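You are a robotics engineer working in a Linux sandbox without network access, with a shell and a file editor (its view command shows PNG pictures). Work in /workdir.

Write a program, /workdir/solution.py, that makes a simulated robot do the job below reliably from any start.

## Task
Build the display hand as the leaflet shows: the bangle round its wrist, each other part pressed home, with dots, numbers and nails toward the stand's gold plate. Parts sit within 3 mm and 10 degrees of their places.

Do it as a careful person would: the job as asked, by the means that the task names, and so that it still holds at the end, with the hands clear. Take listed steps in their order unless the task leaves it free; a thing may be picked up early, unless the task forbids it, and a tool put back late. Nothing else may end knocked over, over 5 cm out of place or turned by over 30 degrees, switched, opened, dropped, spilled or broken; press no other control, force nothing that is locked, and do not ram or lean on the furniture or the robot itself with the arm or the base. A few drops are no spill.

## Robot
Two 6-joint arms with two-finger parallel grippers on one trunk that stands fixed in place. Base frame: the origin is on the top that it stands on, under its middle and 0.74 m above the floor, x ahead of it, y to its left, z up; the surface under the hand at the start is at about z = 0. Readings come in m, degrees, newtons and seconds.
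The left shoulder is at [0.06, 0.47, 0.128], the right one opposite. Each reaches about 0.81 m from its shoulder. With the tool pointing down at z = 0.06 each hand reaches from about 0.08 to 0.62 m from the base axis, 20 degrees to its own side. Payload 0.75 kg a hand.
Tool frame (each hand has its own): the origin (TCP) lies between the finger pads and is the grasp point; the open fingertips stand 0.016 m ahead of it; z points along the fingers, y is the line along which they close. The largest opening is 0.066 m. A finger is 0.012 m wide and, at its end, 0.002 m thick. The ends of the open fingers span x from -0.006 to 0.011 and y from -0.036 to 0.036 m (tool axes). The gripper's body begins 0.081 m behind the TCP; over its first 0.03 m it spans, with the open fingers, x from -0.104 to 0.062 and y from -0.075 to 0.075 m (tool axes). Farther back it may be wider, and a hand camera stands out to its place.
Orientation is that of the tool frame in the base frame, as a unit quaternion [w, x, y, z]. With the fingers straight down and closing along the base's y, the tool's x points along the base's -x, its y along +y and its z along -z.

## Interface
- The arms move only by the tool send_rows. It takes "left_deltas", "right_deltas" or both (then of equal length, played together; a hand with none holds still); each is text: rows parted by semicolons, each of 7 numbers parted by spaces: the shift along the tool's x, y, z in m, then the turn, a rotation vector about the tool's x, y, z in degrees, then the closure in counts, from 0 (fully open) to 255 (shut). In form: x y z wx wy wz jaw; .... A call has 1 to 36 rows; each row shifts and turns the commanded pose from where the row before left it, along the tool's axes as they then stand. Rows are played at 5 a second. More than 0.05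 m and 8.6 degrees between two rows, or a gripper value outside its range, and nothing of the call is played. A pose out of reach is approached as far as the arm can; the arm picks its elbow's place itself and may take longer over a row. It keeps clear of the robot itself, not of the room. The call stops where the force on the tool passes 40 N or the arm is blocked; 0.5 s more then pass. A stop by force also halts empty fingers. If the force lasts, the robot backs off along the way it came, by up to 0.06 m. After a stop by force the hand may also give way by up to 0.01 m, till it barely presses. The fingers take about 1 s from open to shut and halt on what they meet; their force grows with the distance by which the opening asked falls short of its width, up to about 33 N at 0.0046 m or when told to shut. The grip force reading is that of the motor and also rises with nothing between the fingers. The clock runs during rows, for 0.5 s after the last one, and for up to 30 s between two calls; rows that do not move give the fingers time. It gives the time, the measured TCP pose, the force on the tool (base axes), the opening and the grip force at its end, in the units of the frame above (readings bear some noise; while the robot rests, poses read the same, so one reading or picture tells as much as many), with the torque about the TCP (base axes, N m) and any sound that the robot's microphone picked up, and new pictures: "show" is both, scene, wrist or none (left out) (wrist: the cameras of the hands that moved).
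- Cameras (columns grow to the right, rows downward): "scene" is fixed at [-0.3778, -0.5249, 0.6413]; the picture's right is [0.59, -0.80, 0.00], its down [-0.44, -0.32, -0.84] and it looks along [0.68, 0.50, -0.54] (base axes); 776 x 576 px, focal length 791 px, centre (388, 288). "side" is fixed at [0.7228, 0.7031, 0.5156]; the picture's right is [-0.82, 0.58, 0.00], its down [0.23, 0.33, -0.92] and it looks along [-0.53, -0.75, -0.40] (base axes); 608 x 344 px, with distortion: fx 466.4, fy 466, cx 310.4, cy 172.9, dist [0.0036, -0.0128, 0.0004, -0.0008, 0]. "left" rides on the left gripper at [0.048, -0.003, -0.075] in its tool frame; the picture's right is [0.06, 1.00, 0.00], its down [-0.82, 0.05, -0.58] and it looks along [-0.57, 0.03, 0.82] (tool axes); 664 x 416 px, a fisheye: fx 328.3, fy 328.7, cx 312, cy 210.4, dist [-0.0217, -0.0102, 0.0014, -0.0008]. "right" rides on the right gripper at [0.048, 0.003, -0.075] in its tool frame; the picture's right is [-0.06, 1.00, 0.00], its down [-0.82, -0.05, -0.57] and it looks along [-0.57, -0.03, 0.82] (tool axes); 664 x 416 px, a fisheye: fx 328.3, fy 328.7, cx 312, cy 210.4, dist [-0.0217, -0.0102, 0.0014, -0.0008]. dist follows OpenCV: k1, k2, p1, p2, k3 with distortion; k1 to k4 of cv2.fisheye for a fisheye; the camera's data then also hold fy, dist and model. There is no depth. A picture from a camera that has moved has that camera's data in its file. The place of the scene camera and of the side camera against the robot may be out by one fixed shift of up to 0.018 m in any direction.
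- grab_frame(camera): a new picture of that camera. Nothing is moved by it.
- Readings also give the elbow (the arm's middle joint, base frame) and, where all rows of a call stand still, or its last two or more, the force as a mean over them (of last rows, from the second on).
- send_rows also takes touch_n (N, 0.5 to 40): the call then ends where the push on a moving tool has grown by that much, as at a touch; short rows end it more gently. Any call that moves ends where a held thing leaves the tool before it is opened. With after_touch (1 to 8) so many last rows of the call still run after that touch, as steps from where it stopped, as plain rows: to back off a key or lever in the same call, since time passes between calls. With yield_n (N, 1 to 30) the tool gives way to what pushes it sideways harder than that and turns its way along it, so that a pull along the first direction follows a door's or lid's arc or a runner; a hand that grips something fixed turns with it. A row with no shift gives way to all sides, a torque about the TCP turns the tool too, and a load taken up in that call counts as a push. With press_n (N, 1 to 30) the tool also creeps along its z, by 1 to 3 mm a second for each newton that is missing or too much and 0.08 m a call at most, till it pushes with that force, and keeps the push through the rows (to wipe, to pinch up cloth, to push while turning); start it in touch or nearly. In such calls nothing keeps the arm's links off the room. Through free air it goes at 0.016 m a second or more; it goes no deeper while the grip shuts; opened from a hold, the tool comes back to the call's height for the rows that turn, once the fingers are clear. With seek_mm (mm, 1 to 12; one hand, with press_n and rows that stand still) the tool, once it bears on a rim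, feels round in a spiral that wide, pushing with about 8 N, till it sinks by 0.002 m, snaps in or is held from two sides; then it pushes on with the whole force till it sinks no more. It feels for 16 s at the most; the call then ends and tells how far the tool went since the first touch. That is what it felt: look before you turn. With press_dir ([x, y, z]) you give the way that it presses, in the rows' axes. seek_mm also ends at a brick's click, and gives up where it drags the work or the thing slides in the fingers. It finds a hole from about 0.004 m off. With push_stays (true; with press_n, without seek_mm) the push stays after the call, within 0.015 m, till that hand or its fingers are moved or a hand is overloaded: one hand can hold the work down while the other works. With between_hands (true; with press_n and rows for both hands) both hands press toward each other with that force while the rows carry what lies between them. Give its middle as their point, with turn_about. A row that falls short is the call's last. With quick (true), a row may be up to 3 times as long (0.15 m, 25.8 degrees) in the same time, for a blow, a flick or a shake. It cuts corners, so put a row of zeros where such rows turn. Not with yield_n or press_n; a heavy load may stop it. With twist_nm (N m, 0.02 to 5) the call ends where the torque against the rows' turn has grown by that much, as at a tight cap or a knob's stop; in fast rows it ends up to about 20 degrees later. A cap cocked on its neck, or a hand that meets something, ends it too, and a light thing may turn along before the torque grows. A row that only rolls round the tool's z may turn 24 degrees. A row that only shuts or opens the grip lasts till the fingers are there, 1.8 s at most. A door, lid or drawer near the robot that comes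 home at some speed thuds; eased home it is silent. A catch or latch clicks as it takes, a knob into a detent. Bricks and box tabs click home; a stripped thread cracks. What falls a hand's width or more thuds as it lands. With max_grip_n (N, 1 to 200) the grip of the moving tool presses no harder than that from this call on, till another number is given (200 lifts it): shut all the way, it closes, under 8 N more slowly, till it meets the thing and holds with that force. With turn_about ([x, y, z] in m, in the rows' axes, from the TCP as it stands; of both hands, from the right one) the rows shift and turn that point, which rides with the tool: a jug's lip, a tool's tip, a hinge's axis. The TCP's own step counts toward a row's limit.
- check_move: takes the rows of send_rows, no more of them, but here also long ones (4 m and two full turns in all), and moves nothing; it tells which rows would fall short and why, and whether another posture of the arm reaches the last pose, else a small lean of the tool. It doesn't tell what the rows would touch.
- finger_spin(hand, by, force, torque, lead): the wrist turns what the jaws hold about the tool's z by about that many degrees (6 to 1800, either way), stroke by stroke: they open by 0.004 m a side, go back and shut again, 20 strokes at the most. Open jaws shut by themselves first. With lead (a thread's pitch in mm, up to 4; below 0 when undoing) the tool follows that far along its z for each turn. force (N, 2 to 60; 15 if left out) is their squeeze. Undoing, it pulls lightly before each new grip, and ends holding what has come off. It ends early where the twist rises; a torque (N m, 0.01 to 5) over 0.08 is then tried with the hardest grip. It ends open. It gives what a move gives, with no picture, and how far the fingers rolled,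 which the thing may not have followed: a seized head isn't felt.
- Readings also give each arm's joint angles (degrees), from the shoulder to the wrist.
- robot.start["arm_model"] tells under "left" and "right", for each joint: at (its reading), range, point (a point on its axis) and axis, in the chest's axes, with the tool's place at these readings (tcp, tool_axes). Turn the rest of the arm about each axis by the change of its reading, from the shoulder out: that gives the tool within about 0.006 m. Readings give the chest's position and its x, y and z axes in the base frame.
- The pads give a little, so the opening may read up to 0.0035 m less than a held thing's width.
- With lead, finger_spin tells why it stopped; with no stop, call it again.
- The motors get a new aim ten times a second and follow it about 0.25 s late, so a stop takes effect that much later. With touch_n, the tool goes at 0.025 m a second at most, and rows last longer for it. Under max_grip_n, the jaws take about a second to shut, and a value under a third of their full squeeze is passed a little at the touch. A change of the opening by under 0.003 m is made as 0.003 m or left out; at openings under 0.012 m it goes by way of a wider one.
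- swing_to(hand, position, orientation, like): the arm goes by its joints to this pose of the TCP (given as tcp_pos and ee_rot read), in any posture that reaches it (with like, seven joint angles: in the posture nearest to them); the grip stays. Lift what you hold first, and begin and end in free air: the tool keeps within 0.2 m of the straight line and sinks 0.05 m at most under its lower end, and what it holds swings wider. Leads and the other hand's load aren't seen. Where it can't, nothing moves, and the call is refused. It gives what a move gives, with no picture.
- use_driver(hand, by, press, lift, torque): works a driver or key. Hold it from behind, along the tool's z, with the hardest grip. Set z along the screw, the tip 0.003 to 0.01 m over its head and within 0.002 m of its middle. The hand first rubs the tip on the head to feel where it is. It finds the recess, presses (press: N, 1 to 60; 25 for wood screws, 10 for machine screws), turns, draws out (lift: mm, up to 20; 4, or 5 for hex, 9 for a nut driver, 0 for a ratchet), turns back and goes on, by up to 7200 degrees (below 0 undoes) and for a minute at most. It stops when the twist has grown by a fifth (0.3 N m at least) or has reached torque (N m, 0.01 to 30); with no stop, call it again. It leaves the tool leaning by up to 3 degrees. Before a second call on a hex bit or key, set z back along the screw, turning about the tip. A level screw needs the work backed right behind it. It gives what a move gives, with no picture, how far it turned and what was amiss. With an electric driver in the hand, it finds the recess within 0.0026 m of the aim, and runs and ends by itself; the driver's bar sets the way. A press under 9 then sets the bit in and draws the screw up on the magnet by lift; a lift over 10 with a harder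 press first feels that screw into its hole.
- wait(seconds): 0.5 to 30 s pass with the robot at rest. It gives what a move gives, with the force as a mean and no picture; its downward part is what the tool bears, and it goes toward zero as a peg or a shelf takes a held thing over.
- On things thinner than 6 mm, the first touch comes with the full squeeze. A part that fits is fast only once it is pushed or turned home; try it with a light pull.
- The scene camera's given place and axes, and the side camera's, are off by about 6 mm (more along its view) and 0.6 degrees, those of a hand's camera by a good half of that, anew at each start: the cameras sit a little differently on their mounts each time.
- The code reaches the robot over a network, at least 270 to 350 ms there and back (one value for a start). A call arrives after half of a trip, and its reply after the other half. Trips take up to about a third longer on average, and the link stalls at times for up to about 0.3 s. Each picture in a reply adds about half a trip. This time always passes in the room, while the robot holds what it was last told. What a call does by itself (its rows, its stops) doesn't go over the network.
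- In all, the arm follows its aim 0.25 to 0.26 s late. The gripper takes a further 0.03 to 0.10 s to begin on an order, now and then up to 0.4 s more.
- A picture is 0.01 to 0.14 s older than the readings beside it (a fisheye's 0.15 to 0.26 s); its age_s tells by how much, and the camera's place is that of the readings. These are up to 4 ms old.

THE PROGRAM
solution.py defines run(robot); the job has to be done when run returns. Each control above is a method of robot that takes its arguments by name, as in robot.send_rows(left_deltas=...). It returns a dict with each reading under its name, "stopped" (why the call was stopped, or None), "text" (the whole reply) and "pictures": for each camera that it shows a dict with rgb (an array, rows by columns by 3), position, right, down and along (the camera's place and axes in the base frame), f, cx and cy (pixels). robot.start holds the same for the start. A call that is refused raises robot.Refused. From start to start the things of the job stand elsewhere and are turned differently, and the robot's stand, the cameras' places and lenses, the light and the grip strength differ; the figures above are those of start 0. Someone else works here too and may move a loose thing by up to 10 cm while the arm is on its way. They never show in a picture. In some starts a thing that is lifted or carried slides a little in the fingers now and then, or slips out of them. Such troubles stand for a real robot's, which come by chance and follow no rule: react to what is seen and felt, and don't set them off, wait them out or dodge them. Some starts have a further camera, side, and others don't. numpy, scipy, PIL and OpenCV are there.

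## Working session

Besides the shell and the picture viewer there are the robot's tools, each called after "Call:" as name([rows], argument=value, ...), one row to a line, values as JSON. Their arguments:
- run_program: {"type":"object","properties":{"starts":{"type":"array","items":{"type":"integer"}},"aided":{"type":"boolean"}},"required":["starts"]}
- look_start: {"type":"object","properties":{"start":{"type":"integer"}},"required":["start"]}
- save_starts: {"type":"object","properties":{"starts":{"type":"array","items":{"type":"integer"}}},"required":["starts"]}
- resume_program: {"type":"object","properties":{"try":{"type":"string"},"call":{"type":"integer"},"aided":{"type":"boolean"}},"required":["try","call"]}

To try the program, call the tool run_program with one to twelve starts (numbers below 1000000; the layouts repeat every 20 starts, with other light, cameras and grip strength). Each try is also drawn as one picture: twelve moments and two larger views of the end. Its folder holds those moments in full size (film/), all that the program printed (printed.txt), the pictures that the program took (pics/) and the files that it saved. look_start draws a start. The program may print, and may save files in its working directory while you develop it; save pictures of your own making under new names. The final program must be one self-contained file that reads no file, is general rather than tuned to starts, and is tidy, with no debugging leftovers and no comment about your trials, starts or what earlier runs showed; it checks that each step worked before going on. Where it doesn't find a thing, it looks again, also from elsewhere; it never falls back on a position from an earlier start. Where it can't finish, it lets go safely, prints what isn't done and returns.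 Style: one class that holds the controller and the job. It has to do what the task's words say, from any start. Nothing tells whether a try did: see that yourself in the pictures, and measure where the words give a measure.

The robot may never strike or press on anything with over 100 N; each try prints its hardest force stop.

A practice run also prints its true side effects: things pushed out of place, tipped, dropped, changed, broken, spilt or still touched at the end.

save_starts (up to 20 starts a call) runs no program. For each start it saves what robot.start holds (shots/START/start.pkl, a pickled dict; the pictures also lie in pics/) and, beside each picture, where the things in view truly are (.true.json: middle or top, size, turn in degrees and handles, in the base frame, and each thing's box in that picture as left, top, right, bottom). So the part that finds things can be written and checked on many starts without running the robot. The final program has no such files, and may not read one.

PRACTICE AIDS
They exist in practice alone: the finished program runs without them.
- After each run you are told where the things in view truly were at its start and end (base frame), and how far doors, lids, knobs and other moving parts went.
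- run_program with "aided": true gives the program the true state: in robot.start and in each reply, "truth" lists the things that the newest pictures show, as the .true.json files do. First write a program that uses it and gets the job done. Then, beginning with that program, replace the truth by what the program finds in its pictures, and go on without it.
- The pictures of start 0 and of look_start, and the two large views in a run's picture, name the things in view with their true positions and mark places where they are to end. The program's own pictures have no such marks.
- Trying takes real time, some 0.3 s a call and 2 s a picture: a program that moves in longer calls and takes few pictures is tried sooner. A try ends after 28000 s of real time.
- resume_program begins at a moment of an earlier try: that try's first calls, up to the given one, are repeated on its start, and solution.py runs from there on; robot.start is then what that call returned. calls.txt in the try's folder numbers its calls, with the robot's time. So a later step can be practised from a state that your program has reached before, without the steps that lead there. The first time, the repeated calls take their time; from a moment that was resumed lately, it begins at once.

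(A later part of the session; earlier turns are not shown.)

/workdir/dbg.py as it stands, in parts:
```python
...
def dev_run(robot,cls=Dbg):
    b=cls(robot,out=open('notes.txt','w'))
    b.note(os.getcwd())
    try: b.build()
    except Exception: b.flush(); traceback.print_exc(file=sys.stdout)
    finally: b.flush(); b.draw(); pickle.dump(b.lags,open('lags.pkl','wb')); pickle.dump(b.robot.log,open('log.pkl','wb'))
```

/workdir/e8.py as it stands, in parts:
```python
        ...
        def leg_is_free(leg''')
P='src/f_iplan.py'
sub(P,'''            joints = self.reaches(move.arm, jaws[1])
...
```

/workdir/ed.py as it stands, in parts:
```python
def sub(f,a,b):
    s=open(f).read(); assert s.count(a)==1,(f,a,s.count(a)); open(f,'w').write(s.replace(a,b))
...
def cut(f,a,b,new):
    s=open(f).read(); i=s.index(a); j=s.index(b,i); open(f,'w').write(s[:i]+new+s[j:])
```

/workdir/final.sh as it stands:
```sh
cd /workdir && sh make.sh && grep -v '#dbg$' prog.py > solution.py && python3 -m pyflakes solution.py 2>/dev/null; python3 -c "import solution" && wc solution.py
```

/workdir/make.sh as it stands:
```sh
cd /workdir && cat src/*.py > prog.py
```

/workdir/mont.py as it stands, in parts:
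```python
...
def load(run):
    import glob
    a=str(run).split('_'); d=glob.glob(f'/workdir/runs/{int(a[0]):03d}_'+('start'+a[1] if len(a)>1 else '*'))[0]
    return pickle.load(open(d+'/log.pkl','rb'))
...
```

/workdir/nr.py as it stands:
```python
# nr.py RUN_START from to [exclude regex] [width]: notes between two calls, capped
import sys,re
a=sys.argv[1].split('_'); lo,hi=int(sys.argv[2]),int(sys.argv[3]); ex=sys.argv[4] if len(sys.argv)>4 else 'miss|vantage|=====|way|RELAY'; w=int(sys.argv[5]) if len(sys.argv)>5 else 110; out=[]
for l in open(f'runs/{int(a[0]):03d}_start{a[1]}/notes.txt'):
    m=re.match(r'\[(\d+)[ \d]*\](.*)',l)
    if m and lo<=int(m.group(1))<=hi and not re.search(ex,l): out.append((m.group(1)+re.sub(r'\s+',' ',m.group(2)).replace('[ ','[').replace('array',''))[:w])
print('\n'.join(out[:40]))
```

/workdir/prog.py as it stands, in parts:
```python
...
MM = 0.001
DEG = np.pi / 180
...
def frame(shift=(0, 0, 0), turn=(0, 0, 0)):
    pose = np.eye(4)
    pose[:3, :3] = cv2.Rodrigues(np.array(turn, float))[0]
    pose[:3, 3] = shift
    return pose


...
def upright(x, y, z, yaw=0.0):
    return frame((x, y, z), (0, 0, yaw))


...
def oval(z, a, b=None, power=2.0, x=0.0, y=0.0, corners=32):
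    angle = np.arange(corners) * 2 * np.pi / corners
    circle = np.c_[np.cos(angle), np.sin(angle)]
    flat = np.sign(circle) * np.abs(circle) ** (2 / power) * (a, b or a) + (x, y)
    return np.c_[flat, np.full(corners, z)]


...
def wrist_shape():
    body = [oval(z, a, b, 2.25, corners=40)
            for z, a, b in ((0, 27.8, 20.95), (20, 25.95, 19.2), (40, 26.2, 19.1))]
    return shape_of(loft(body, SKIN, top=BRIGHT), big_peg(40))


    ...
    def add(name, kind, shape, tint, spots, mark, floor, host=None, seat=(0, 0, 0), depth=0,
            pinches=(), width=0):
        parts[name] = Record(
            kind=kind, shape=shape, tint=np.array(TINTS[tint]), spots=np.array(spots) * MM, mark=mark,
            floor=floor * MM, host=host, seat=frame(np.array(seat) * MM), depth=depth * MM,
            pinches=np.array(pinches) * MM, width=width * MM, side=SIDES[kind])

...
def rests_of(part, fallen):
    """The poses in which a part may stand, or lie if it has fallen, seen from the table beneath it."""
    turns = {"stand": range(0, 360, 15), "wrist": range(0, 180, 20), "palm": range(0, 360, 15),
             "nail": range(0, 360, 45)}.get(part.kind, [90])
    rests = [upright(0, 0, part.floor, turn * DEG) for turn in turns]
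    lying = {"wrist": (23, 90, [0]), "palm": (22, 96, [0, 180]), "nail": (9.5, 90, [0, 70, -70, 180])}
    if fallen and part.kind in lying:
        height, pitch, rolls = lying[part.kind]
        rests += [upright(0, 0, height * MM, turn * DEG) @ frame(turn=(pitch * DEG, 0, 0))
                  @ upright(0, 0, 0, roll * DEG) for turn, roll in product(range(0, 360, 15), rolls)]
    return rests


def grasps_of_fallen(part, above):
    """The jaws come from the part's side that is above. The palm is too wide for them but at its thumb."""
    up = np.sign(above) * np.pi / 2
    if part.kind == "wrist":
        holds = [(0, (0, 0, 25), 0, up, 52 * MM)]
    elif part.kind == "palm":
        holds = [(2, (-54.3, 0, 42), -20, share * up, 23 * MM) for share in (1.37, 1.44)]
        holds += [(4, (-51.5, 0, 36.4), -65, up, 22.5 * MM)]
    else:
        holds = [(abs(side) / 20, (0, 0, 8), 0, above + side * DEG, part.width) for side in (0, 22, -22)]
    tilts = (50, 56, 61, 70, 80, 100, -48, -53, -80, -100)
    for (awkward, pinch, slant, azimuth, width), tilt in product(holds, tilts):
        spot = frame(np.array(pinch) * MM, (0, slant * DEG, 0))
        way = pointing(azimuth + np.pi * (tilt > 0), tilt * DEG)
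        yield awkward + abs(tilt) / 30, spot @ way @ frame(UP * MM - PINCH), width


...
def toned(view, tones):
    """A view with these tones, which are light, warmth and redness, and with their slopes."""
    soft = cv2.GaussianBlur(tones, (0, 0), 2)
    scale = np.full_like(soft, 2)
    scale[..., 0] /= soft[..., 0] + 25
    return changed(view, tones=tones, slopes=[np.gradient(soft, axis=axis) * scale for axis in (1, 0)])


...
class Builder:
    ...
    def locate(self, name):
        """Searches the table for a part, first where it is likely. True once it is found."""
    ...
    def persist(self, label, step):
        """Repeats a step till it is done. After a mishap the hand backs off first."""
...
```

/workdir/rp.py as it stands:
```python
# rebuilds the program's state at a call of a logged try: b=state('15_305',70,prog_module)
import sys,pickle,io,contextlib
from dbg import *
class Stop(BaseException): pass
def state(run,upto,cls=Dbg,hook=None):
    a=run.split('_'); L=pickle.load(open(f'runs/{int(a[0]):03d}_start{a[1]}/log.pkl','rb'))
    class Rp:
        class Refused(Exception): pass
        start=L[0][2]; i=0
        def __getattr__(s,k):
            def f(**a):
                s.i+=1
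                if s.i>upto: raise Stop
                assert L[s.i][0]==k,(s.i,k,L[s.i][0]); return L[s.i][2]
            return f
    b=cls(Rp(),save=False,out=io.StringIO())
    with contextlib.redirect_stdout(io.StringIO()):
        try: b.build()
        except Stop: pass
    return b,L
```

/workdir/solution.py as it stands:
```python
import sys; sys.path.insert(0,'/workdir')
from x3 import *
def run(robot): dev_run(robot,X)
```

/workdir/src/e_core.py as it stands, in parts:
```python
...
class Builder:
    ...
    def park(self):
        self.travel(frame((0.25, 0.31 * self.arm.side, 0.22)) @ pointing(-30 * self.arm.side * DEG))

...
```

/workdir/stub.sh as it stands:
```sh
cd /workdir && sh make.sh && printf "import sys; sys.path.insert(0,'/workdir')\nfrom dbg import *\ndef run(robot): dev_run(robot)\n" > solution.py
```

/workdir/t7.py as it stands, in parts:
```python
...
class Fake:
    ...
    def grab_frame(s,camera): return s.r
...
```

```bash
cd /workdir && sed -n 331,600p src/e_core.py; cat x3.py x3.sh fk.sh
```

```text
    def play(self, commands):
        if not self.send(list(commands) + [commands[-1]]):
            raise RuntimeError("the hand met something")

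    def eased(self, start, end):
        """Shares of a move from rest to rest, one for each row."""
        step = step_to(start, end)
        rows = 1 + int(1.5 * max(np.linalg.norm(step[:3]) / 0.012, np.linalg.norm(step[3:]) / (7 * DEG)))
        return (1 - np.cos(np.linspace(0, np.pi, rows + 1)[1:])) / 2

    def line(self, poses):
        """Joint angles that take the jaws in straight lines through poses."""
        joints, start, path = self.arm.joints, self.pose(self.arm.jaws), []
        for end in poses:
            for share in self.eased(start, end):
                joints = self.joints_for(self.arm, moved(start, share * step_to(start, end)), joints)
                if joints is None:
                    raise RuntimeError("a move leads out of reach")
                path.append(joints)
            start = end
        return path

    def go(self, *poses):
        self.drive(self.line(poses))

    def altered(self, command, motion):
        """A joint command after a rigid motion of the jaws in the room."""
        command = self.joints_for(self.arm, motion @ self.jaws_at(self.arm, command), command)
        if command is None:
            raise RuntimeError("a move leads out of reach")
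        return command

    def dip(self, command):
        """Rises over a command and comes down on it. The joints stick and slip by millimetres, but
        when they always come from the same side they always stop equally far from their command."""
        outward = self.pose(self.arm.jaws)[:3, 3] - self.arm.chain.shoulder[:3, 3]
        axes = np.array([UP, unit(np.cross(UP, outward))]) * MM
        self.play([self.altered(command, frame(shift @ axes)) for shift in np.array(
            [(5, 0), (10, 3), (10, 5), (10, 5), (7.5, 3), (5, 1), (2.5, 0), (0, 0)])])

    def settle(self, name, goal, within):
        """After a dip, dips again till a frame that rides on the jaws has stopped at a pose. The
        shoulder sticks most, so the last millimetres are made up by leaning the wrist a little."""
        for _ in range(8):
            pose = self.pose(name)
            miss, turn = goal[:3, 3] - pose[:3, 3], pose[:3, :3] @ step_to(pose, goal)[3:]
            self.note('  miss', name, miss / MM, turn / DEG)  #dbg
            level = abs(miss[2]) < 2.5 * MM
            if np.hypot(*miss[:2]) < within and level and np.abs(turn).max() < 1.3 * DEG:
                return
            shift = miss * (0.85, 0.85, 0 if level else 0.7)
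            lever = pose[:3, 3] - apply(self.pose(self.arm.jaws), WRIST)
            lean = np.cross(lever, shift * (1, 1, 0)) / (lever @ lever)
            motion = frame(pose[:3, 3] + shift, lean if np.abs(turn - lean).max() < DEG else turn)
            self.dip(self.altered(self.arm.asked, motion @ frame(-pose[:3, 3])))

    def sink(self, name, level, pace):
        """Goes on down after a dip till a frame has reached a height or is held up."""
        arm, stalls = self.arm, 0
        for _ in range(30):
            height = self.pose(name)[2, 3]
            if height < level + 1 * MM or stalls > (1.7 * pace if arm.force[2] < 14 else 0) or self.snapped:
                return
            step = np.clip(0.6 * (height - level), 1.3 * MM, pace)
            self.play([self.altered(arm.asked, frame(-UP * step * share)) for share in (0.5, 1)])
            stalls = stalls + step if height - self.pose(name)[2, 3] < 0.25 * step else 0

    def bend(self, arm, joints, point):
        """What the joint commands must lead by for each newton of push straight down at a point."""
        tool, rates = forward(arm.chain, joints + arm.bias)
        tool = self.nodes[arm.hand + " base"].pose @ tool
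        spot = inverse(tool) @ frame(point)
        return -(adjoint(inverse(spot)) @ rates)[2] / STIFFNESS

    def push(self, name, goal, hopeless):
        """Presses a part down, harder and harder till it snaps home, then eases off. Pushed aslant it
        would jam, so the wrist leans against any drift of the jaws."""
        arm, force = self.arm, 0
        aim = apply(self.pose(arm.jaws), PINCH) + (goal - self.pose(name))[:3, 3] / 2
        for count in range(15):
            wrist, pinch = apply(self.pose(arm.jaws), [WRIST, PINCH])
            lever, miss = pinch - wrist, (aim - pinch) * (1, 1, 0)
            if self.snapped or force > 40 or np.linalg.norm(miss) > 4 * MM or count and hopeless():
                break
            more = 4.5 * (np.linalg.norm(miss) < 1.3 * MM)
            force += more
            command = self.altered(arm.asked, frame(wrist, np.cross(lever, miss) / (lever @ lever))
                                   @ frame(-wrist)) + more * self.bend(arm, arm.joints, pinch)
            if not self.send([(arm.asked + command) / 2, command, command]):
                break
            self.note('  push', step_to(self.seat(name), self.pose(name)) / U, 'F', arm.force, 'w %.1f' % (arm.width / MM), force, 'off %.1f' % (np.hypot(*(aim - apply(self.pose(arm.jaws), PINCH))[:2]) / MM))  #dbg
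        if arm.anchored:
            self.play(np.linspace(arm.asked, self.relaxed(), 4)[1:])

    def grip(self, opening):
        arm = self.arm
        arm.opening = opening
        self.send([arm.asked])

    # ------------------------------------------------------------ keeping clear

    def obstacles(self, without=None):
        """Points on the robot's trunk and on all parts; a lost one counts where it was last seen."""
        self.last_seen.update({name: self.pose(name) for name in self.known()})
        return np.concatenate([TRUNK] + [apply(pose, self.parts[name].shape.cloud)
                                         for name, pose in self.last_seen.items() if name != without])

    def beyond(self, points):
        """How far points lie outside the space over the work, where other things may stand."""
        (x, y, z), (ahead, left, right) = np.transpose(points), self.bounds
        aside = np.maximum(y - left, -y - right)
        return np.max([np.minimum(x - z / 3 - ahead, 0.28 - z), 0 * z,
                       np.min([aside, 0.08 + 0.7 * aside - z, 0.17 - z], 0)], 0)

    def stake_out(self):
        """Notes where the parts were set out. The work reaches a little past those places."""
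        for name in self.known():
            if self.nodes[name].parent is None and name not in self.strayed:
                self.homes[name] = self.pose(name)
                x, y, _ = apply(self.homes[name], self.parts[name].shape.cloud).T
                self.bounds = np.maximum(self.bounds, np.max([x, y, -y], 1) + 0.055)

    def bulk(self, width, name=None, held=None):
        """The convex bodies that move with the jaws, each with its pose on them."""
        bodies = [(hull, np.eye(4)) for hull in gripper_hulls(width)]
        if name:
            bodies += [(hull, held) for _, hull in self.parts[name].shape.hulls]
        return bodies

    def load_of(self, width):
        """The same for the hand as it is: with what it holds, or else with the jaws at a width."""
        if self.load is None:
            return self.bulk(width)
        return self.bulk(self.move.width, self.load, self.pose(self.load, self.arm.jaws))

    def way_out(self, arm, pose, bulk, cloud):
        """Poses that lead the jaws in straight lines from this one into free air; None if none do.
        Straight up is best, but a deep slot is rather left sideways."""
        joints = self.reaches(arm, pose)
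        if joints is None:
            return None
        least = min(clearance(pose, bulk, cloud) - 1 * MM, 2.5 * MM)
        homeward = arm.chain.shoulder[:3, 3] - pose[:3, 3]
        around = sorted(unit(np.array([(np.cos(a), np.sin(a), 0.3) for a in np.arange(24) * np.pi / 12])),
                        key=lambda way: -way @ homeward)

        def free(start):
            return clearance(start, bulk, cloud) >= least and self.reaches(arm, start, joints) is not None

        def leave(start, way, longest, floor, points):
            for distance in np.arange(4, longest + 1, 4) * MM:
                there = shifted(start, way * distance)
                room = clearance(there, bulk, points)
                if room < floor:
                    return None
                if room >= ROOM:
                    return there if self.reaches(arm, there, joints) is not None else None
            return None

        there = leave(pose, UP, 52, least, cloud)
        if there is not None:
            return [there]
        starts = list(takewhile(free, (shifted(pose, UP * rise * MM) for rise in range(0, 60, 4))))
        taller = np.r_[cloud, cloud + UP * 4 * MM]  # going sideways, the arm may sag
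        for start in starts[3::3] + starts[:1]:
            for floor in (max(clearance(start, bulk, taller) - 0.5 * MM, least), least):
                for way in around + [UP, -pose[:3, 2]]:
                    there = leave(start, way, 96, floor, taller)
                    if there is not None:
                        return [start, there]
        return None

    def wriggle(self, pose, wanted):
        """Poses that lead on from this one, each by the small move that gains the jaws most room."""
        arm, random, way = self.arm, np.random.default_rng(0), [pose]
        bulk, cloud = self.load_of(arm.opening), self.obstacles(self.load)
        while len(way) < 20 and clearance(way[-1], bulk, cloud) < wanted:
            steps = unit(random.normal(size=(60, 6))) * ([6 * MM] * 3 + [3 * DEG] * 3)
            options = [moved(way[-1], step) for step in steps]
            way.append(max([option for option in options if self.reaches(arm, option) is not None],
                           key=lambda option: clearance(option, bulk, cloud) + 0.3 * option[2, 3],
                           default=way[-1]))
        return way

    def outside(self, pose):
        """The way out from a pose for the jaws as they are."""
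        arm = self.arm
        way = self.way_out(arm, pose, self.load_of(arm.opening), self.obstacles(self.load))
        return way or self.wriggle(pose, ROOM)

    def travel(self, goal):
        """Moves through free air to a pose of the jaws, round whatever stands between."""
        arm = self.arm
        if not arm.anchored:
            self.anchor(self.relaxed())
        bulk, cloud = self.load_of(max(arm.width, arm.opening)), self.obstacles(self.load)
        ends = [(self.pose(arm.jaws), arm.joints), (goal, self.reaches(arm, goal))]
        if ends[1][1] is None:
            raise RuntimeError("a place is out of reach")
        least = min([clearance(pose, bulk, cloud) for pose, _ in ends] + [ROOM]) - 2 * MM
        outmost = max(self.beyond(apply(pose, EXTREMES)).max() for pose, _ in ends)
        detours = []
        for pose, joints in ends:
            home = unit((arm.chain.shoulder[:3, 3] - pose[:3, 3]) * (1, 1, 0))
            axes = np.array([home, np.cross(UP, home), UP]) * MM
            stops = [self.reaches(arm, shifted(pose, shift @ axes), joints) for shift in np.array([
                (0, 0, 30), (0, 0, 70), (0, 0, 130), (60, 0, 30), (110, 0, 70), (30, 80, 20),
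                (30, -80, 20), (100, 100, 30), (100, -100, 30)])]
            detours.append([joints] + [stop for stop in stops if stop is not None])
        routes = [(arm.joints, first, second, ends[1][1]) for first, second in product(*detours)]
        routes.sort(key=lambda route: np.linalg.norm(np.diff(route, axis=0)[:, :3], axis=1).sum())
        free = {}

        def passes(joints, spare):
            pose = self.jaws_at(arm, joints)
            return (self.beyond(apply(pose, EXTREMES)).max() < outmost + 10 * MM
                    and clearance(pose, bulk, cloud) >= least + spare
                    and forearm_clears(arm.chain, joints, cloud))

        def leg_is_free(leg, start, end, spare):
            key = (leg, start.tobytes(), end.tobytes())
            if key not in free:
                steps = 2 + int(np.abs((end - start) * (1, 1, 1, 0.4, 0.4, 0.2)).max() / (1.2 * DEG))
                free[key] = all(passes(start + share * (end - start), 4 * spare * min(share, 1 - share, 0.25))
                                for share in np.linspace(0, 1, steps))
            return free[key]

        for route in routes:
            legs = list(zip(route, route[1:]))
            spare = min(15 * MM, np.abs(route[2] - route[1])[:3].max() * 0.03)
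            if all(leg_is_free(k, *legs[k], spare * (k == 1)) for k in (0, 2, 1)):
                break
        else:
            raise RuntimeError("no free way")
        path, care = [], 2.5 if outmost or self.load else 1.4
        for start, end in legs:
            if np.any(start != end):
                rows = 2 + int(care * np.abs((end - start) / (5, 6, 7, 8, 8, 8)).max() / DEG)
                path += [start + (end - start) * (1 - np.cos(a)) / 2
                         for a in np.linspace(0, np.pi, rows + 1)[1:]]
        self.drive(path)
        arrived = np.abs(arm.asked - arm.joints).max() < 6 * DEG
        self.anchor(arm.asked if arrived else self.relaxed())

    def withdraw(self):
        self.go(*self.outside(self.pose(self.arm.jaws)))

    def park(self):
        self.travel(frame((0.25, 0.31 * self.arm.side, 0.22)) @ pointing(-30 * self.arm.side * DEG))

    def use(self, arm):
        """Lets an arm work, once the other one is out of its way. It takes its bearings on the stand."""
        if arm is not self.arm:
            self.park()
            self.arm = arm
            if "stand" in self.found:
                self.vantage(self.pose("stand")[:3, 3] + UP * 58 * MM, 0.3, 30, -55 * arm.side * DEG)

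from dbg import *
class X(Dbg):
    drops=['wrist','wrist','wrist','bangle','bangle','palm']; upto=4; armed=False
    def bring(s,name):
        s.armed=name in s.todo; Dbg.bring(s,name)
    def send(s,commands,**o):
        if s.armed and s.load:
            s.armed=False; s.todo.remove(s.load); u=s.rng.uniform(.6,.98); k=max(1,int(u*len(commands))); s.note('DROP',s.load,'%.2f'%u)
            Dbg.send(s,commands[:k]); s.arm.opening=s.arm.width+8*MM; Dbg.send(s,commands[k:k+2]); s.grip(0.0)
        return Dbg.send(s,commands,**o)
    def plan(s,name):
        p=s.pose(name); s.note('LIES',name,(p[:3,3]/MM).round().astype(int),'t%.0f'%(np.arccos(min(1,p[2,2]))/DEG)); return Dbg.plan(s,name)
    def build(s):
        s.rng=np.random.default_rng(int(os.getcwd().split('start')[-1])); s.todo=list(s.drops)
        for name in list(s.parts)[1:s.upto]:
            if not s.persist(name,partial(s.advance,name)): s.note('FAILED',name); break
        s.persist('clearing away',s.clear_away)
prog.print=lambda *a:None
for d in runs/$1_*; do echo $d; grep -E 'DROP|FAILED|TROUBLE|LIES|\] plan [a-z]' $d/notes.txt | grep -v 'slipped out' | sed 's/^\[\([0-9]*\) [0-9]*\]/\1/; s/ at \[.*//; s/risk [^ ]* [^ ]* //; s/TROUBLE [a-z]*/!/; s/.*plan [a-z]* cost /c/; s/LIES [a-z]* //; s/ reaches both.*//; s/ left//; s/TO .*up/TO/' | tr -s ' ' | cut -c1-70 | tr '\n' ';'; echo; done
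(timeout 560 python3 fake.py 'range(0,10)' v > v/f1.txt 2>&1 &  timeout 560 python3 fake.py 'range(10,20)' v > v/f2.txt 2>&1; wait); cat v/f1.txt v/f2.txt | grep -v '^plan' | awk '/sim/{printf "%s:%s/%s ",$1,$2,$4; next} {print}' | cut -c1-400; echo; grep -h '^plan ' v/f1.txt v/f2.txt | python3 -c "
import sys,re,collections
d=collections.defaultdict(list)
for l in sys.stdin: m=re.match(r'plan (.*) cost (\S+) risk (\S+)',l); d[m.group(1)].append((float(m.group(2)),float(m.group(3))))
print('; '.join('%s %.1f/%.1f r%.1f'%(k,sorted(v)[len(v)//2][0],max(v)[0],max(x[1] for x in v)) for k,v in d.items()))"
```

```bash
cd /workdir && ls v/s_*29_718* v/p_*29_718* 2>/dev/null | tr '\n' ' '; echo; cat snap.py t68.py t63.py ed.py | cut -c1-260; python3 nr.py 29_718 80 135 'miss|fit|lag' 110 | head -40
```

```text
# snap.py RUN_START: replays a try and pickles the state at every discover() of a strayed part
from rp import *
import copy
class S(Dbg):
    def discover(s,view,names,centre,radius,least):
        if set(names)&set(s.strayed):
            d={k:v for k,v in vars(s).items() if k not in('robot','out','shot')}
            pickle.dump((d,view,names,centre,radius,copy.deepcopy(s.robot.T)),open(f'v/s_{sys.argv[1]}_{len(s.robot.log)-1}.pkl','wb'))
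        return Dbg.discover(s,view,names,centre,radius,least)
class Q(Builder):
    def note(s,*a): print(*a)
    def dbg_fit(s,*a): pass
def load(f):
    d,*rest=pickle.load(open(f,'rb')); b=Q.__new__(Q); vars(b).update(d); b.parts=part_list(); return [b]+rest
if __name__=='__main__': state(sys.argv[1],int(sys.argv[2]),S)
from snap import *
for f in sys.argv[1:]:
    b,view,names,centre,radius,T=load(f'v/s_{f}.pkl'); view.skin=None; view.cues=CUES; n=[k for k in names if k in b.strayed][0]; part=b.parts[n]; t=time.time()
    o=sorted(b.candidates(view,n,centre,radius),key=lambda o:-o.score); mid=part.shape.cloud.min(0)/2+part.shape.cloud.max(0)/2
    print(f,n[:3],' | '.join('%.2f/%d %s t%.0f'%(p.score,p.fit.count,(apply(p.pose,mid)/MM).round().astype(int),np.arccos(p.pose[2,2])/DEG) for p in o[:1]+[q for q in o if np.abs(step_to(q.pose,o[0].pose)[:3]).max()>.012][:1]),'%.0fs'%(time.time()-t),flush=Tru
from snap import *
for f in sys.argv[2:]:
    s,=load(f'v/{f}.pkl'); 
    try: m=s.plan(sys.argv[1]); j=m.stops[0].pose@m.grasp; print('   y',j[:3,1]*100,'z',j[:3,2]*100,'at',j[:3,3]/MM)
    except RuntimeError as e: print(e)
def sub(f,a,b):
    s=open(f).read(); assert s.count(a)==1,(f,a,s.count(a)); open(f,'w').write(s.replace(a,b))
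A='src/a_geom.py'; C='src/c_vision.py'; D='src/d_misc.py'; E='src/e_core.py'; F='src/f_find.py'; J='src/f_job.py'; G='src/g_main.py'; B='src/b_models.py'
def cut(f,a,b,new):
    s=open(f).read(); i=s.index(a); j=s.index(b,i); open(f,'w').write(s[:i]+new+s[j:])
80 vantage right [324.9 -254.3 37. ] 0.22 42 -13 0
81 look sta 0.98/19/1.1 wri 0.37/80/0.8
81 scores ['thu', 'lit', 'ind', 'rin', 'mid'] [[79, 62, 47, 52, 0, 0, 0, 0], [47, 0, 0, 0, 79, 51, 47, 0], [0,
81 look thu 0.80/60/0.0 lit 0.79/55/0.1 ind 0.88/70/0.0 rin 0.87/75/0.1 mid 0.86/70/0.3
81 row thumb 3
81 look thu 0.78/60/0.1
81 row little 7
81 look lit 0.79/56/0.0
81 row index 2
81 look ind 0.87/70/0.3
81 row ring 4
81 look rin 0.87/73/0.2
81 row middle 0
81 look mid 0.86/66/0.3
81 marks ['thumb', 'little', 'index', 'ring', 'middle'] 0.5 2.8
83 vantage right [235.9 -259.3 23.9] 0.22 42 -16 0
84 look sta 0.99/59/1.3 wri 0.33/20/1.2 thu 0.87/48/0.9 lit 0.86/47/0.3 rin 0.82/61/0.7 mid 0.89/62/0.1
84 scores ['thu', 'lit', 'ind', 'rin', 'mid'] [[76, 0, 0, 0, 0], [0, 93, 0, 0, 0], [0, 0, 94, 0, 0], [0, 0, 0,
84 look thuN 0.77/55/0.0 litN 0.93/41/0.0 indN 0.94/42/0.1 rinN 0.86/43/0.1 midN 0.91/49/0.1
84 row thumb nail -3
84 look thuN 0.74/56/0.2
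84 row little nail 3
84 look litN 0.93/40/0.4
84 row index nail 4
84 look indN 0.93/40/0.4
84 row ring nail 1
84 look rinN 0.88/43/0.1
84 row middle nail -1
84 look midN 0.91/47/0.2
84 LIES wrist [436 -26 29] t94
84 plan RELAY [6.7 6.4 6.4 6.4]
84 plan wrist cost 4.08 risk 0.1 0.0 right TO [180. -104.3 4.4] up 0.98 at [0. 10.3 31.5] z [-0. -0.7 -0.7] y 
87 look wri 0.35/223/7.2
87 TROUBLE wrist the wrist is not where it was
87 ===== wrist 2
91 vantage right [401. -26.5 0. ] 0.34 22 45 0
92 look sta 0.89/112/1.2 ban 0.92/47/0.4
92 scores ['wri'] [[60, 59, 47, 54]]
92 look wri 0.61/80/1.0
94 vantage right [422.2 -4.5 47.4] 0.22 42 -0 0
```

```bash
cd /workdir && sh make.sh && (time timeout 560 python3 snap.py 29_718 130) 2>&1 | tail -5 | cut -c1-200; ls v/s_29_718* | tr '\n' ' '
```

```text
AssertionError: (36, 'swing_to', 'send_rows')

real	0m12.889s
user	0m12.453s
sys	0m0.284sls: cannot access 'v/s_29_718*': No such file or directory
```

```bash
cd /workdir && python3 - <<'EOF'
from ed import *
cut(B,'    lying = {"wrist": (23, 90, [0])','def grasps_of_fallen','''    lying = {"wrist": [(23, 90, 0), (29, 90, 90)], "palm": [(22, 96, 0), (22, 96, 180)],
             "nail": [(9.5, 90, roll) for roll in (0, 70, -70, 180)]}.get(part.kind, []) * fallen
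    for turn, (height, pitch, roll) in product(range(0, 360, 15), lying):
        rests.append(upright(0, 0, height * MM, turn * DEG) @ frame(turn=(pitch * DEG, 0, 0))
                     @ upright(0, 0, 0, roll * DEG))
    return rests


''')
sub(B,'''    if part.kind == "wrist":
        holds = [(0, (0, 0, 25), 0, up, 52 * MM)]
''','''    if part.kind == "wrist":
        quarters = round(above / (np.pi / 2))
        holds = [(0, (0, 0, 25), 0, quarters * np.pi / 2, (52 if quarters % 2 else 38.4) * MM)]
''')
EOF
sh make.sh; cat dbg.py | cut -c1-200 | head -60; sed -n 125,140p runs/029_*718*/calls.txt | cut -c1-100; ls runs | tail -5
```

```text
from prog import *
import prog
TN={'hand stand':'stand','jade bangle':'bangle','wrist piece':'wrist','palm piece':'palm','thumb piece':'thumb','index finger piece':'index','middle finger piece':'middle','ring finger piece':'ring','
def truth_pose(t):
    n=TN[t['name']]; off=(0,0.95,0) if n=='stand' else (11.5,0,0) if n=='palm' else (0,0.64,0) if 'nail' in n else (0,0,11) if n in DIGITS else (0,0,0)
    return upright(*t['centre'][:2],t['foot_top_z'][0],t['yaw']*DEG)@frame(np.array(off)*MM)
def overlay(v,rgb,fits,k=2):
    im=cv2.resize(rgb[:,:,::-1],None,fx=k,fy=k,interpolation=cv2.INTER_CUBIC)
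    cs,_=cv2.findContours(v.hidden,cv2.RETR_LIST,cv2.CHAIN_APPROX_NONE)
    cv2.polylines(im,[c*k for c in cs],True,(0,160,160),1)
    for shape,prior,f,others in fits:
        if f is None: continue
        for pose,col in((prior,(0,0,255)),(f.pose,(255,80,0) if f.quality>0.5 else (255,0,255))):
            e=outline(v,shape,pose,others,4.)
            for u in project(v,apply(pose,e.points)) if len(e.cue) else []:
                cv2.circle(im,tuple(np.round(((u+.5)*k-.5)*16).astype(int)),8 if k==1 else 12,col,-1,cv2.LINE_AA,4)
    return im
import pickle,time,traceback,os,sys
np.set_printoptions(precision=1,suppress=True,linewidth=200)
class Tap:
    def __init__(s,robot): s.robot=robot; s.start=robot.start; s.Refused=robot.Refused; s.log=[('start',{},robot.start)]; s.T={}; s.last=robot.start; s.grab(robot.start)
    def grab(s,r):
        for t in r.get('truth',[]):
            if t['name'] in TN: s.T[TN[t['name']]]=t
        if 'time' in r: s.last=r
    def __getattr__(s,k):
        def f(**a):
            try: r=getattr(s.robot,k)(**a)
            except s.Refused as e: s.log.append((k,a,{'refused':str(e)})); raise
            s.log.append((k,a,r)); s.grab(r); return r
        return f
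class Dbg(Builder):
    def __init__(s,robot,save=True,out=sys.stdout):
        s.lags=[]; s.shot=None; s.save=save; s.out=out; super().__init__(Tap(robot))
    def note(s,*a):
        s.flush(); print('[%d %.0f]'%(len(s.robot.log)-1,s.robot.last['time']),*a,file=s.out,flush=True)
    def dbg_text(s):
        t=s.robot.last['text'].split('\n'); return [l for l in t if not l.startswith(('time','left','right','chest','stops so far'))] or ''
    def dbg_view(s,view,picture):
        s.flush(); s.draw(); s.shot=(len(s.robot.log)-1,view,picture['rgb'],[],[])
    def dbg_fit(s,view,name,fit):
        if fit is None or s.shot is None: return
        pose=s.pose(name,view.camera); s.shot[3].append((s.parts[name].shape,pose,fit,s.in_the_way(view,name)))
        s.shot[4].append('%s %.2f/%d/%.1f'%(name[:3]+'N'*('nail' in name),fit.quality,fit.count,np.linalg.norm(step_to(pose,fit.pose)[:3])/MM))
    def flush(s):
        if s.shot and s.shot[4]: print('[%d] look'%s.shot[0],' '.join(s.shot[4]),file=s.out,flush=True); s.shot[4].clear()
    def draw(s):
        if s.shot and s.save: n,view,rgb,fits,txt=s.shot; cv2.imwrite('o%03d.jpg'%n,overlay(view,rgb,fits))
    def dbg_truth(s,name,grab=True):
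        if 'truth' not in s.robot.start or not name or name=='bangle': return
        if grab: s.robot.grab_frame(camera=s.arm.hand)
        T=s.robot.T; h=s.parts[name].host; e=step_to(s.seat(name),s.pose(name))/U
        if name in T and h in T:
            t=step_to(truth_pose(T[h])@s.parts[name].seat,truth_pose(T[name]))/U
            s.note('  TRUTH est',e,'true',t[[0,1,2,5]],'tilt',T[name].get('tilt'),T[h].get('tilt'),'estyaw-true %.1f %.1f'%tuple(wrapped(yaw_of(s.pose(n))-T[n]['yaw']*DEG)/DEG for n in(name,h)))
    def check_hold(s):
        r=Builder.check_hold(s); s.note('  held',step_to(s.held0,s.nodes[s.load].pose)/U,'' if r else 'ASKEW'); s.dbg_truth(s.load,False); return r
    def dbg_lag(s,run):
        a=s.arm; s.lags.append((a.hand,a.joints/DEG,run/DEG,(a.asked-a.joints)/DEG,a.rising/DEG,a.falling/DEG,s.load))
    def take(s,name,grasp):
125 407.9 s send_rows
126 411.5 s send_rows
127 412.5 s swing_to
128 412.8 s grab_frame
129 414.4 s send_rows
130 416.9 s send_rows
131 421.4 s send_rows
132 422.4 s swing_to
133 422.7 s grab_frame
134 438.0 s send_rows
135 439.0 s swing_to
136 439.4 s grab_frame
137 448.9 s send_rows
138 449.9 s swing_to
139 450.2 s grab_frame
140 459.7 s send_rows
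028_start718
029_start705
029_start710
029_start712
029_start718
```

```bash
cd /workdir && cat > x4.py <<'EOF'
from dbg import *
class X(Dbg):
    def build(s):
        s.arm=s.arms['right']; s.park(); s.arm=s.arms['left']
        for n in ('stand','bangle','palm','thumb','thumb nail'): s.locate(n)
        s.homes['wrist']=s.homes['palm']; s.last_seen['wrist']=s.strayed['wrist']=upright(.33,-.02,.02)
        s.persist('wrist',partial(s.advance,'wrist'))
        s.persist('clearing away',s.clear_away)
EOF
printf "import sys; sys.path.insert(0,'/workdir')\nfrom x4 import *\ndef run(robot): dev_run(robot,X)\n" > solution.py; tail -12 dbg.py | cut -c1-220
```

```text
    def take(s,name,grasp):
        Builder.take(s,name,grasp); s.held0=s.nodes[name].pose.copy()
    def aid(s):
        for n in s.parts:
            if n in s.robot.T and n not in s.found: s.place(n,None,truth_pose(s.robot.T[n]),doubt(2,2,0.3,0.15,0.15,0.7)); s.found.add(n)
        s.stake_out()
def dev_run(robot,cls=Dbg):
    b=cls(robot,out=open('notes.txt','w'))
    b.note(os.getcwd())
    try: b.build()
    except Exception: b.flush(); traceback.print_exc(file=sys.stdout)
    finally: b.flush(); b.draw(); pickle.dump(b.lags,open('lags.pkl','wb')); pickle.dump(b.robot.log,open('log.pkl','wb'))
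```

Call:
resume_program(try="029_start718", call=128)

```text
start 718: the program crashed; ended at 413 s after 0 calls; force stops 0; side effects: none; picture: runs/030_start718/film.png
truly, at the start (base frame, m): hand stand middle [0.224, -0.014, 0.017], turned 172.0 degrees; jade bangle middle [0.21, 0.291, 0.01], turned -78.0 degrees; wrist piece middle [0.23, 0.193, 0.032], turned -78.0 degrees; palm piece middle [0.323, 0.265, 0.046], turned -78.0 degrees; thumb piece middle [0.33, -0.292, 0.031], turned -87.0 degrees; index finger piece middle [0.324, -0.181, 0.038], turned -87.0 degrees; middle finger piece middle [0.332, -0.329, 0.044], turned -87.0 degrees; ring finger piece middle [0.326, -0.218, 0.041], turned -87.0 degrees; little finger piece middle [0.328, -0.255, 0.033], turned -87.0 degrees; red nail tip middle [0.236, -0.223, 0.021], turned -87.0 degrees; pink nail tip middle [0.242, -0.334, 0.021], turned -87.0 degrees; gold nail tip middle [0.234, -0.186, 0.021], turned -87.0 degrees; purple nail tip middle [0.238, -0.26, 0.021], turned -87.0 degrees; teal nail tip middle [0.24, -0.297, 0.021], turned -87.0 degrees; display hand leaflet middle [0.538, -0.114, 0.133], turned -88.0 degrees; white finger tray middle [0.278, -0.258, 0.009], turned -87.0 degrees
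truly, at the end (base frame, m): hand stand middle [0.224, -0.014, 0.017], turned 172.0 degrees; jade bangle middle [0.21, 0.291, 0.01], turned -78.0 degrees; wrist piece middle [0.408, -0.024, 0.026], turned -4.0 degrees; palm piece middle [0.323, 0.265, 0.046], turned -78.0 degrees; thumb piece middle [0.33, -0.292, 0.031], turned -87.0 degrees; index finger piece middle [0.324, -0.181, 0.038], turned -87.0 degrees; middle finger piece middle [0.332, -0.329, 0.044], turned -87.0 degrees; ring finger piece middle [0.326, -0.218, 0.041], turned -87.0 degrees; little finger piece middle [0.328, -0.255, 0.033], turned -87.0 degrees; red nail tip middle [0.236, -0.223, 0.021], turned -87.0 degrees; pink nail tip middle [0.242, -0.334, 0.021], turned -87.0 degrees; gold nail tip middle [0.234, -0.186, 0.021], turned -87.0 degrees; purple nail tip middle [0.238, -0.26, 0.021], turned -87.0 degrees; teal nail tip middle [0.24, -0.297, 0.021], turned -87.0 degrees; display hand leaflet middle [0.538, -0.114, 0.133], turned -88.0 degrees; grey hand part tray middle [0.264, 0.253, 0.006], turned -78.0 degrees
Traceback (most recent call last):
  File "solution.py", line 3, in run
    def run(robot): dev_run(robot,X)
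                    ~~~~~~~^^^^^^^^^
  File "/workdir/dbg.py", line 67, in dev_run
    b=cls(robot,out=open('notes.txt','w'))
  File "/workdir/dbg.py", line 34, in __init__
    s.lags=[]; s.shot=None; s.save=save; s.out=out; super().__init__(Tap(robot))
                                                    ~~~~~~~~~~~~~~~~^^^^^^^^^^^^
  File "/workdir/prog.py", line 850, in __init__
    self.set_up(hand, robot.start)
    ~~~~~~~~~~~^^^^^^^^^^^^^^^^^^^
  File "/workdir/prog.py", line 858, in set_up
    mount=inverse(tool_reading(start, hand)) @ camera_reading(start["pictures"][hand]))
                                                              ~~~~~~~~~~~~~~~~~^^^^^^
KeyError: 'left'
```

```bash
cd /workdir && cat >> x4.py <<'EOF'
def go(robot):
    st=dict(robot.start); st.update(robot.wait(seconds=0.5)); st['pictures']={h:robot.grab_frame(camera=h)['pictures'][h] for h in('left','right')}
    if 'arm_model' not in st: st['arm_model']=pickle.load(open('/workdir/runs/029_start718/log.pkl','rb'))[0][2]['arm_model']
    class R:
        start=st
        def __getattr__(s,k): return getattr(robot,k)
    dev_run(R(),X)
EOF
printf "import sys; sys.path.insert(0,'/workdir')\nfrom x4 import *\ndef run(robot): go(robot)\n" > solution.py
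```

```text
(no output)
```

Call:
resume_program(try="029_start718", call=128)

```text
start 718: the program ran to its end; ended at 745 s after 133 calls; force stops 0; side effects: none; picture: runs/031_start718/film.png
truly, at the start (base frame, m): hand stand middle [0.224, -0.014, 0.017], turned 172.0 degrees; jade bangle middle [0.21, 0.291, 0.01], turned -78.0 degrees; wrist piece middle [0.23, 0.193, 0.032], turned -78.0 degrees; palm piece middle [0.323, 0.265, 0.046], turned -78.0 degrees; thumb piece middle [0.33, -0.292, 0.031], turned -87.0 degrees; index finger piece middle [0.324, -0.181, 0.038], turned -87.0 degrees; middle finger piece middle [0.332, -0.329, 0.044], turned -87.0 degrees; ring finger piece middle [0.326, -0.218, 0.041], turned -87.0 degrees; little finger piece middle [0.328, -0.255, 0.033], turned -87.0 degrees; red nail tip middle [0.236, -0.223, 0.021], turned -87.0 degrees; pink nail tip middle [0.242, -0.334, 0.021], turned -87.0 degrees; gold nail tip middle [0.234, -0.186, 0.021], turned -87.0 degrees; purple nail tip middle [0.238, -0.26, 0.021], turned -87.0 degrees; teal nail tip middle [0.24, -0.297, 0.021], turned -87.0 degrees; display hand leaflet middle [0.538, -0.114, 0.133], turned -88.0 degrees; white finger tray middle [0.278, -0.258, 0.009], turned -87.0 degrees
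truly, at the end (base frame, m): hand stand middle [0.224, -0.014, 0.017], turned 172.0 degrees; jade bangle middle [0.21, 0.291, 0.01], turned -78.0 degrees; wrist piece middle [0.224, -0.015, 0.046], turned 172.0 degrees; palm piece middle [0.323, 0.265, 0.046], turned -78.0 degrees; thumb piece middle [0.33, -0.292, 0.031], turned -87.0 degrees; index finger piece middle [0.324, -0.181, 0.038], turned -87.0 degrees; middle finger piece middle [0.332, -0.329, 0.044], turned -87.0 degrees; ring finger piece middle [0.326, -0.218, 0.041], turned -87.0 degrees; little finger piece middle [0.328, -0.255, 0.033], turned -87.0 degrees; red nail tip middle [0.236, -0.223, 0.021], turned -87.0 degrees; pink nail tip middle [0.242, -0.334, 0.021], turned -87.0 degrees; gold nail tip middle [0.234, -0.186, 0.021], turned -87.0 degrees; purple nail tip middle [0.238, -0.26, 0.021], turned -87.0 degrees; teal nail tip middle [0.24, -0.297, 0.021], turned -87.0 degrees; grey hand part tray middle [0.264, 0.253, 0.006], turned -78.0 degrees; white finger tray middle [0.278, -0.258, 0.009], turned -87.0 degrees
```

```bash
cd /workdir && sh final.sh; awk 'length>110{print FILENAME":"FNR": "$0}' solution.py; awk '{n[int(length/10)]++} END{for(k in n) printf "%d:%d ",k*10,n[k]}' solution.py
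```

```text
  2009  12859 101865 solution.py
solution.py:400:     add("wrist", "wrist", wrist_shape(), "skin", np.r_[oval(30, 19, 12, corners=6), oval(8, 19, 12, corners=4)],
solution.py:505:     return toned(view, np.dstack([light, (red - blue) / (light + 15), (red - 2 * green + blue) / (light + 15)]))
solution.py:1685:         turns = [here @ upright(0, 0, 0, turn * DEG) for turn in range(0, 360, 30 if name == "bangle" else 360)]
0:299 10:78 20:259 30:230 40:170 50:167 60:157 70:167 80:185 90:176 100:115 110:6 
```

```bash
cd /workdir && python3 - <<'EOF'
from ed import *
sub(B,'''    add("wrist", "wrist", wrist_shape(), "skin", np.r_[oval(30, 19, 12, corners=6), oval(8, 19, 12, corners=4)],
''','''    add("wrist", "wrist", wrist_shape(), "skin",
        np.r_[oval(30, 19, 12, corners=6), oval(8, 19, 12, corners=4)],
''')
sub(C,'''    return toned(view, np.dstack([light, (red - blue) / (light + 15), (red - 2 * green + blue) / (light + 15)]))
''','''    warmth, redness = (red - blue) / (light + 15), (red - 2 * green + blue) / (light + 15)
    return toned(view, np.dstack([light, warmth, redness]))
''')
sub('src/f_iplan.py','''        turns = [here @ upright(0, 0, 0, turn * DEG) for turn in range(0, 360, 30 if name == "bangle" else 360)]
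''','''        alike = range(0, 360, 30) if name == "bangle" else [0]
        turns = [here @ upright(0, 0, 0, turn * DEG) for turn in alike]
''')
EOF
sh final.sh; sh fk.sh
```

```text
  2012  12867 101933 solution.py
0:13/917 1:13/911 2:13/892 3:13/875 4:13/986 5:13/971 6:13/842 7:13/947 8:13/865 9:13/979 10:13/910 11:13/960 12:13/873 13:13/940 14:13/900 15:13/955 16:13/930 17:13/888 18:13/949 19:13/962 

wrist 1.0/2.8 r0.0; bangle 2.7/4.5 r0.0; palm 1.1/4.9 r0.0; thumb 0.9/4.2 r0.0; little 0.8/4.1 r0.0; index 0.8/2.4 r0.0; ring 0.8/2.6 r0.0; middle 0.9/5.8 r0.0; thumb nail 2.2/6.4 r0.0; little nail 2.6/12.6 r0.0; index nail 3.3/8.4 r0.4; ring nail 2.2/9.8 r0.0; middle nail 2.6/9.9 r0.0
```

```bash
cd /workdir && sh stub.sh && cp prog.py prog032.py && rm -rf src032 && cp -r src src032 && df -h . | tail -1
```

```text
/dev/vda        252G   10G   72G  13% /
```

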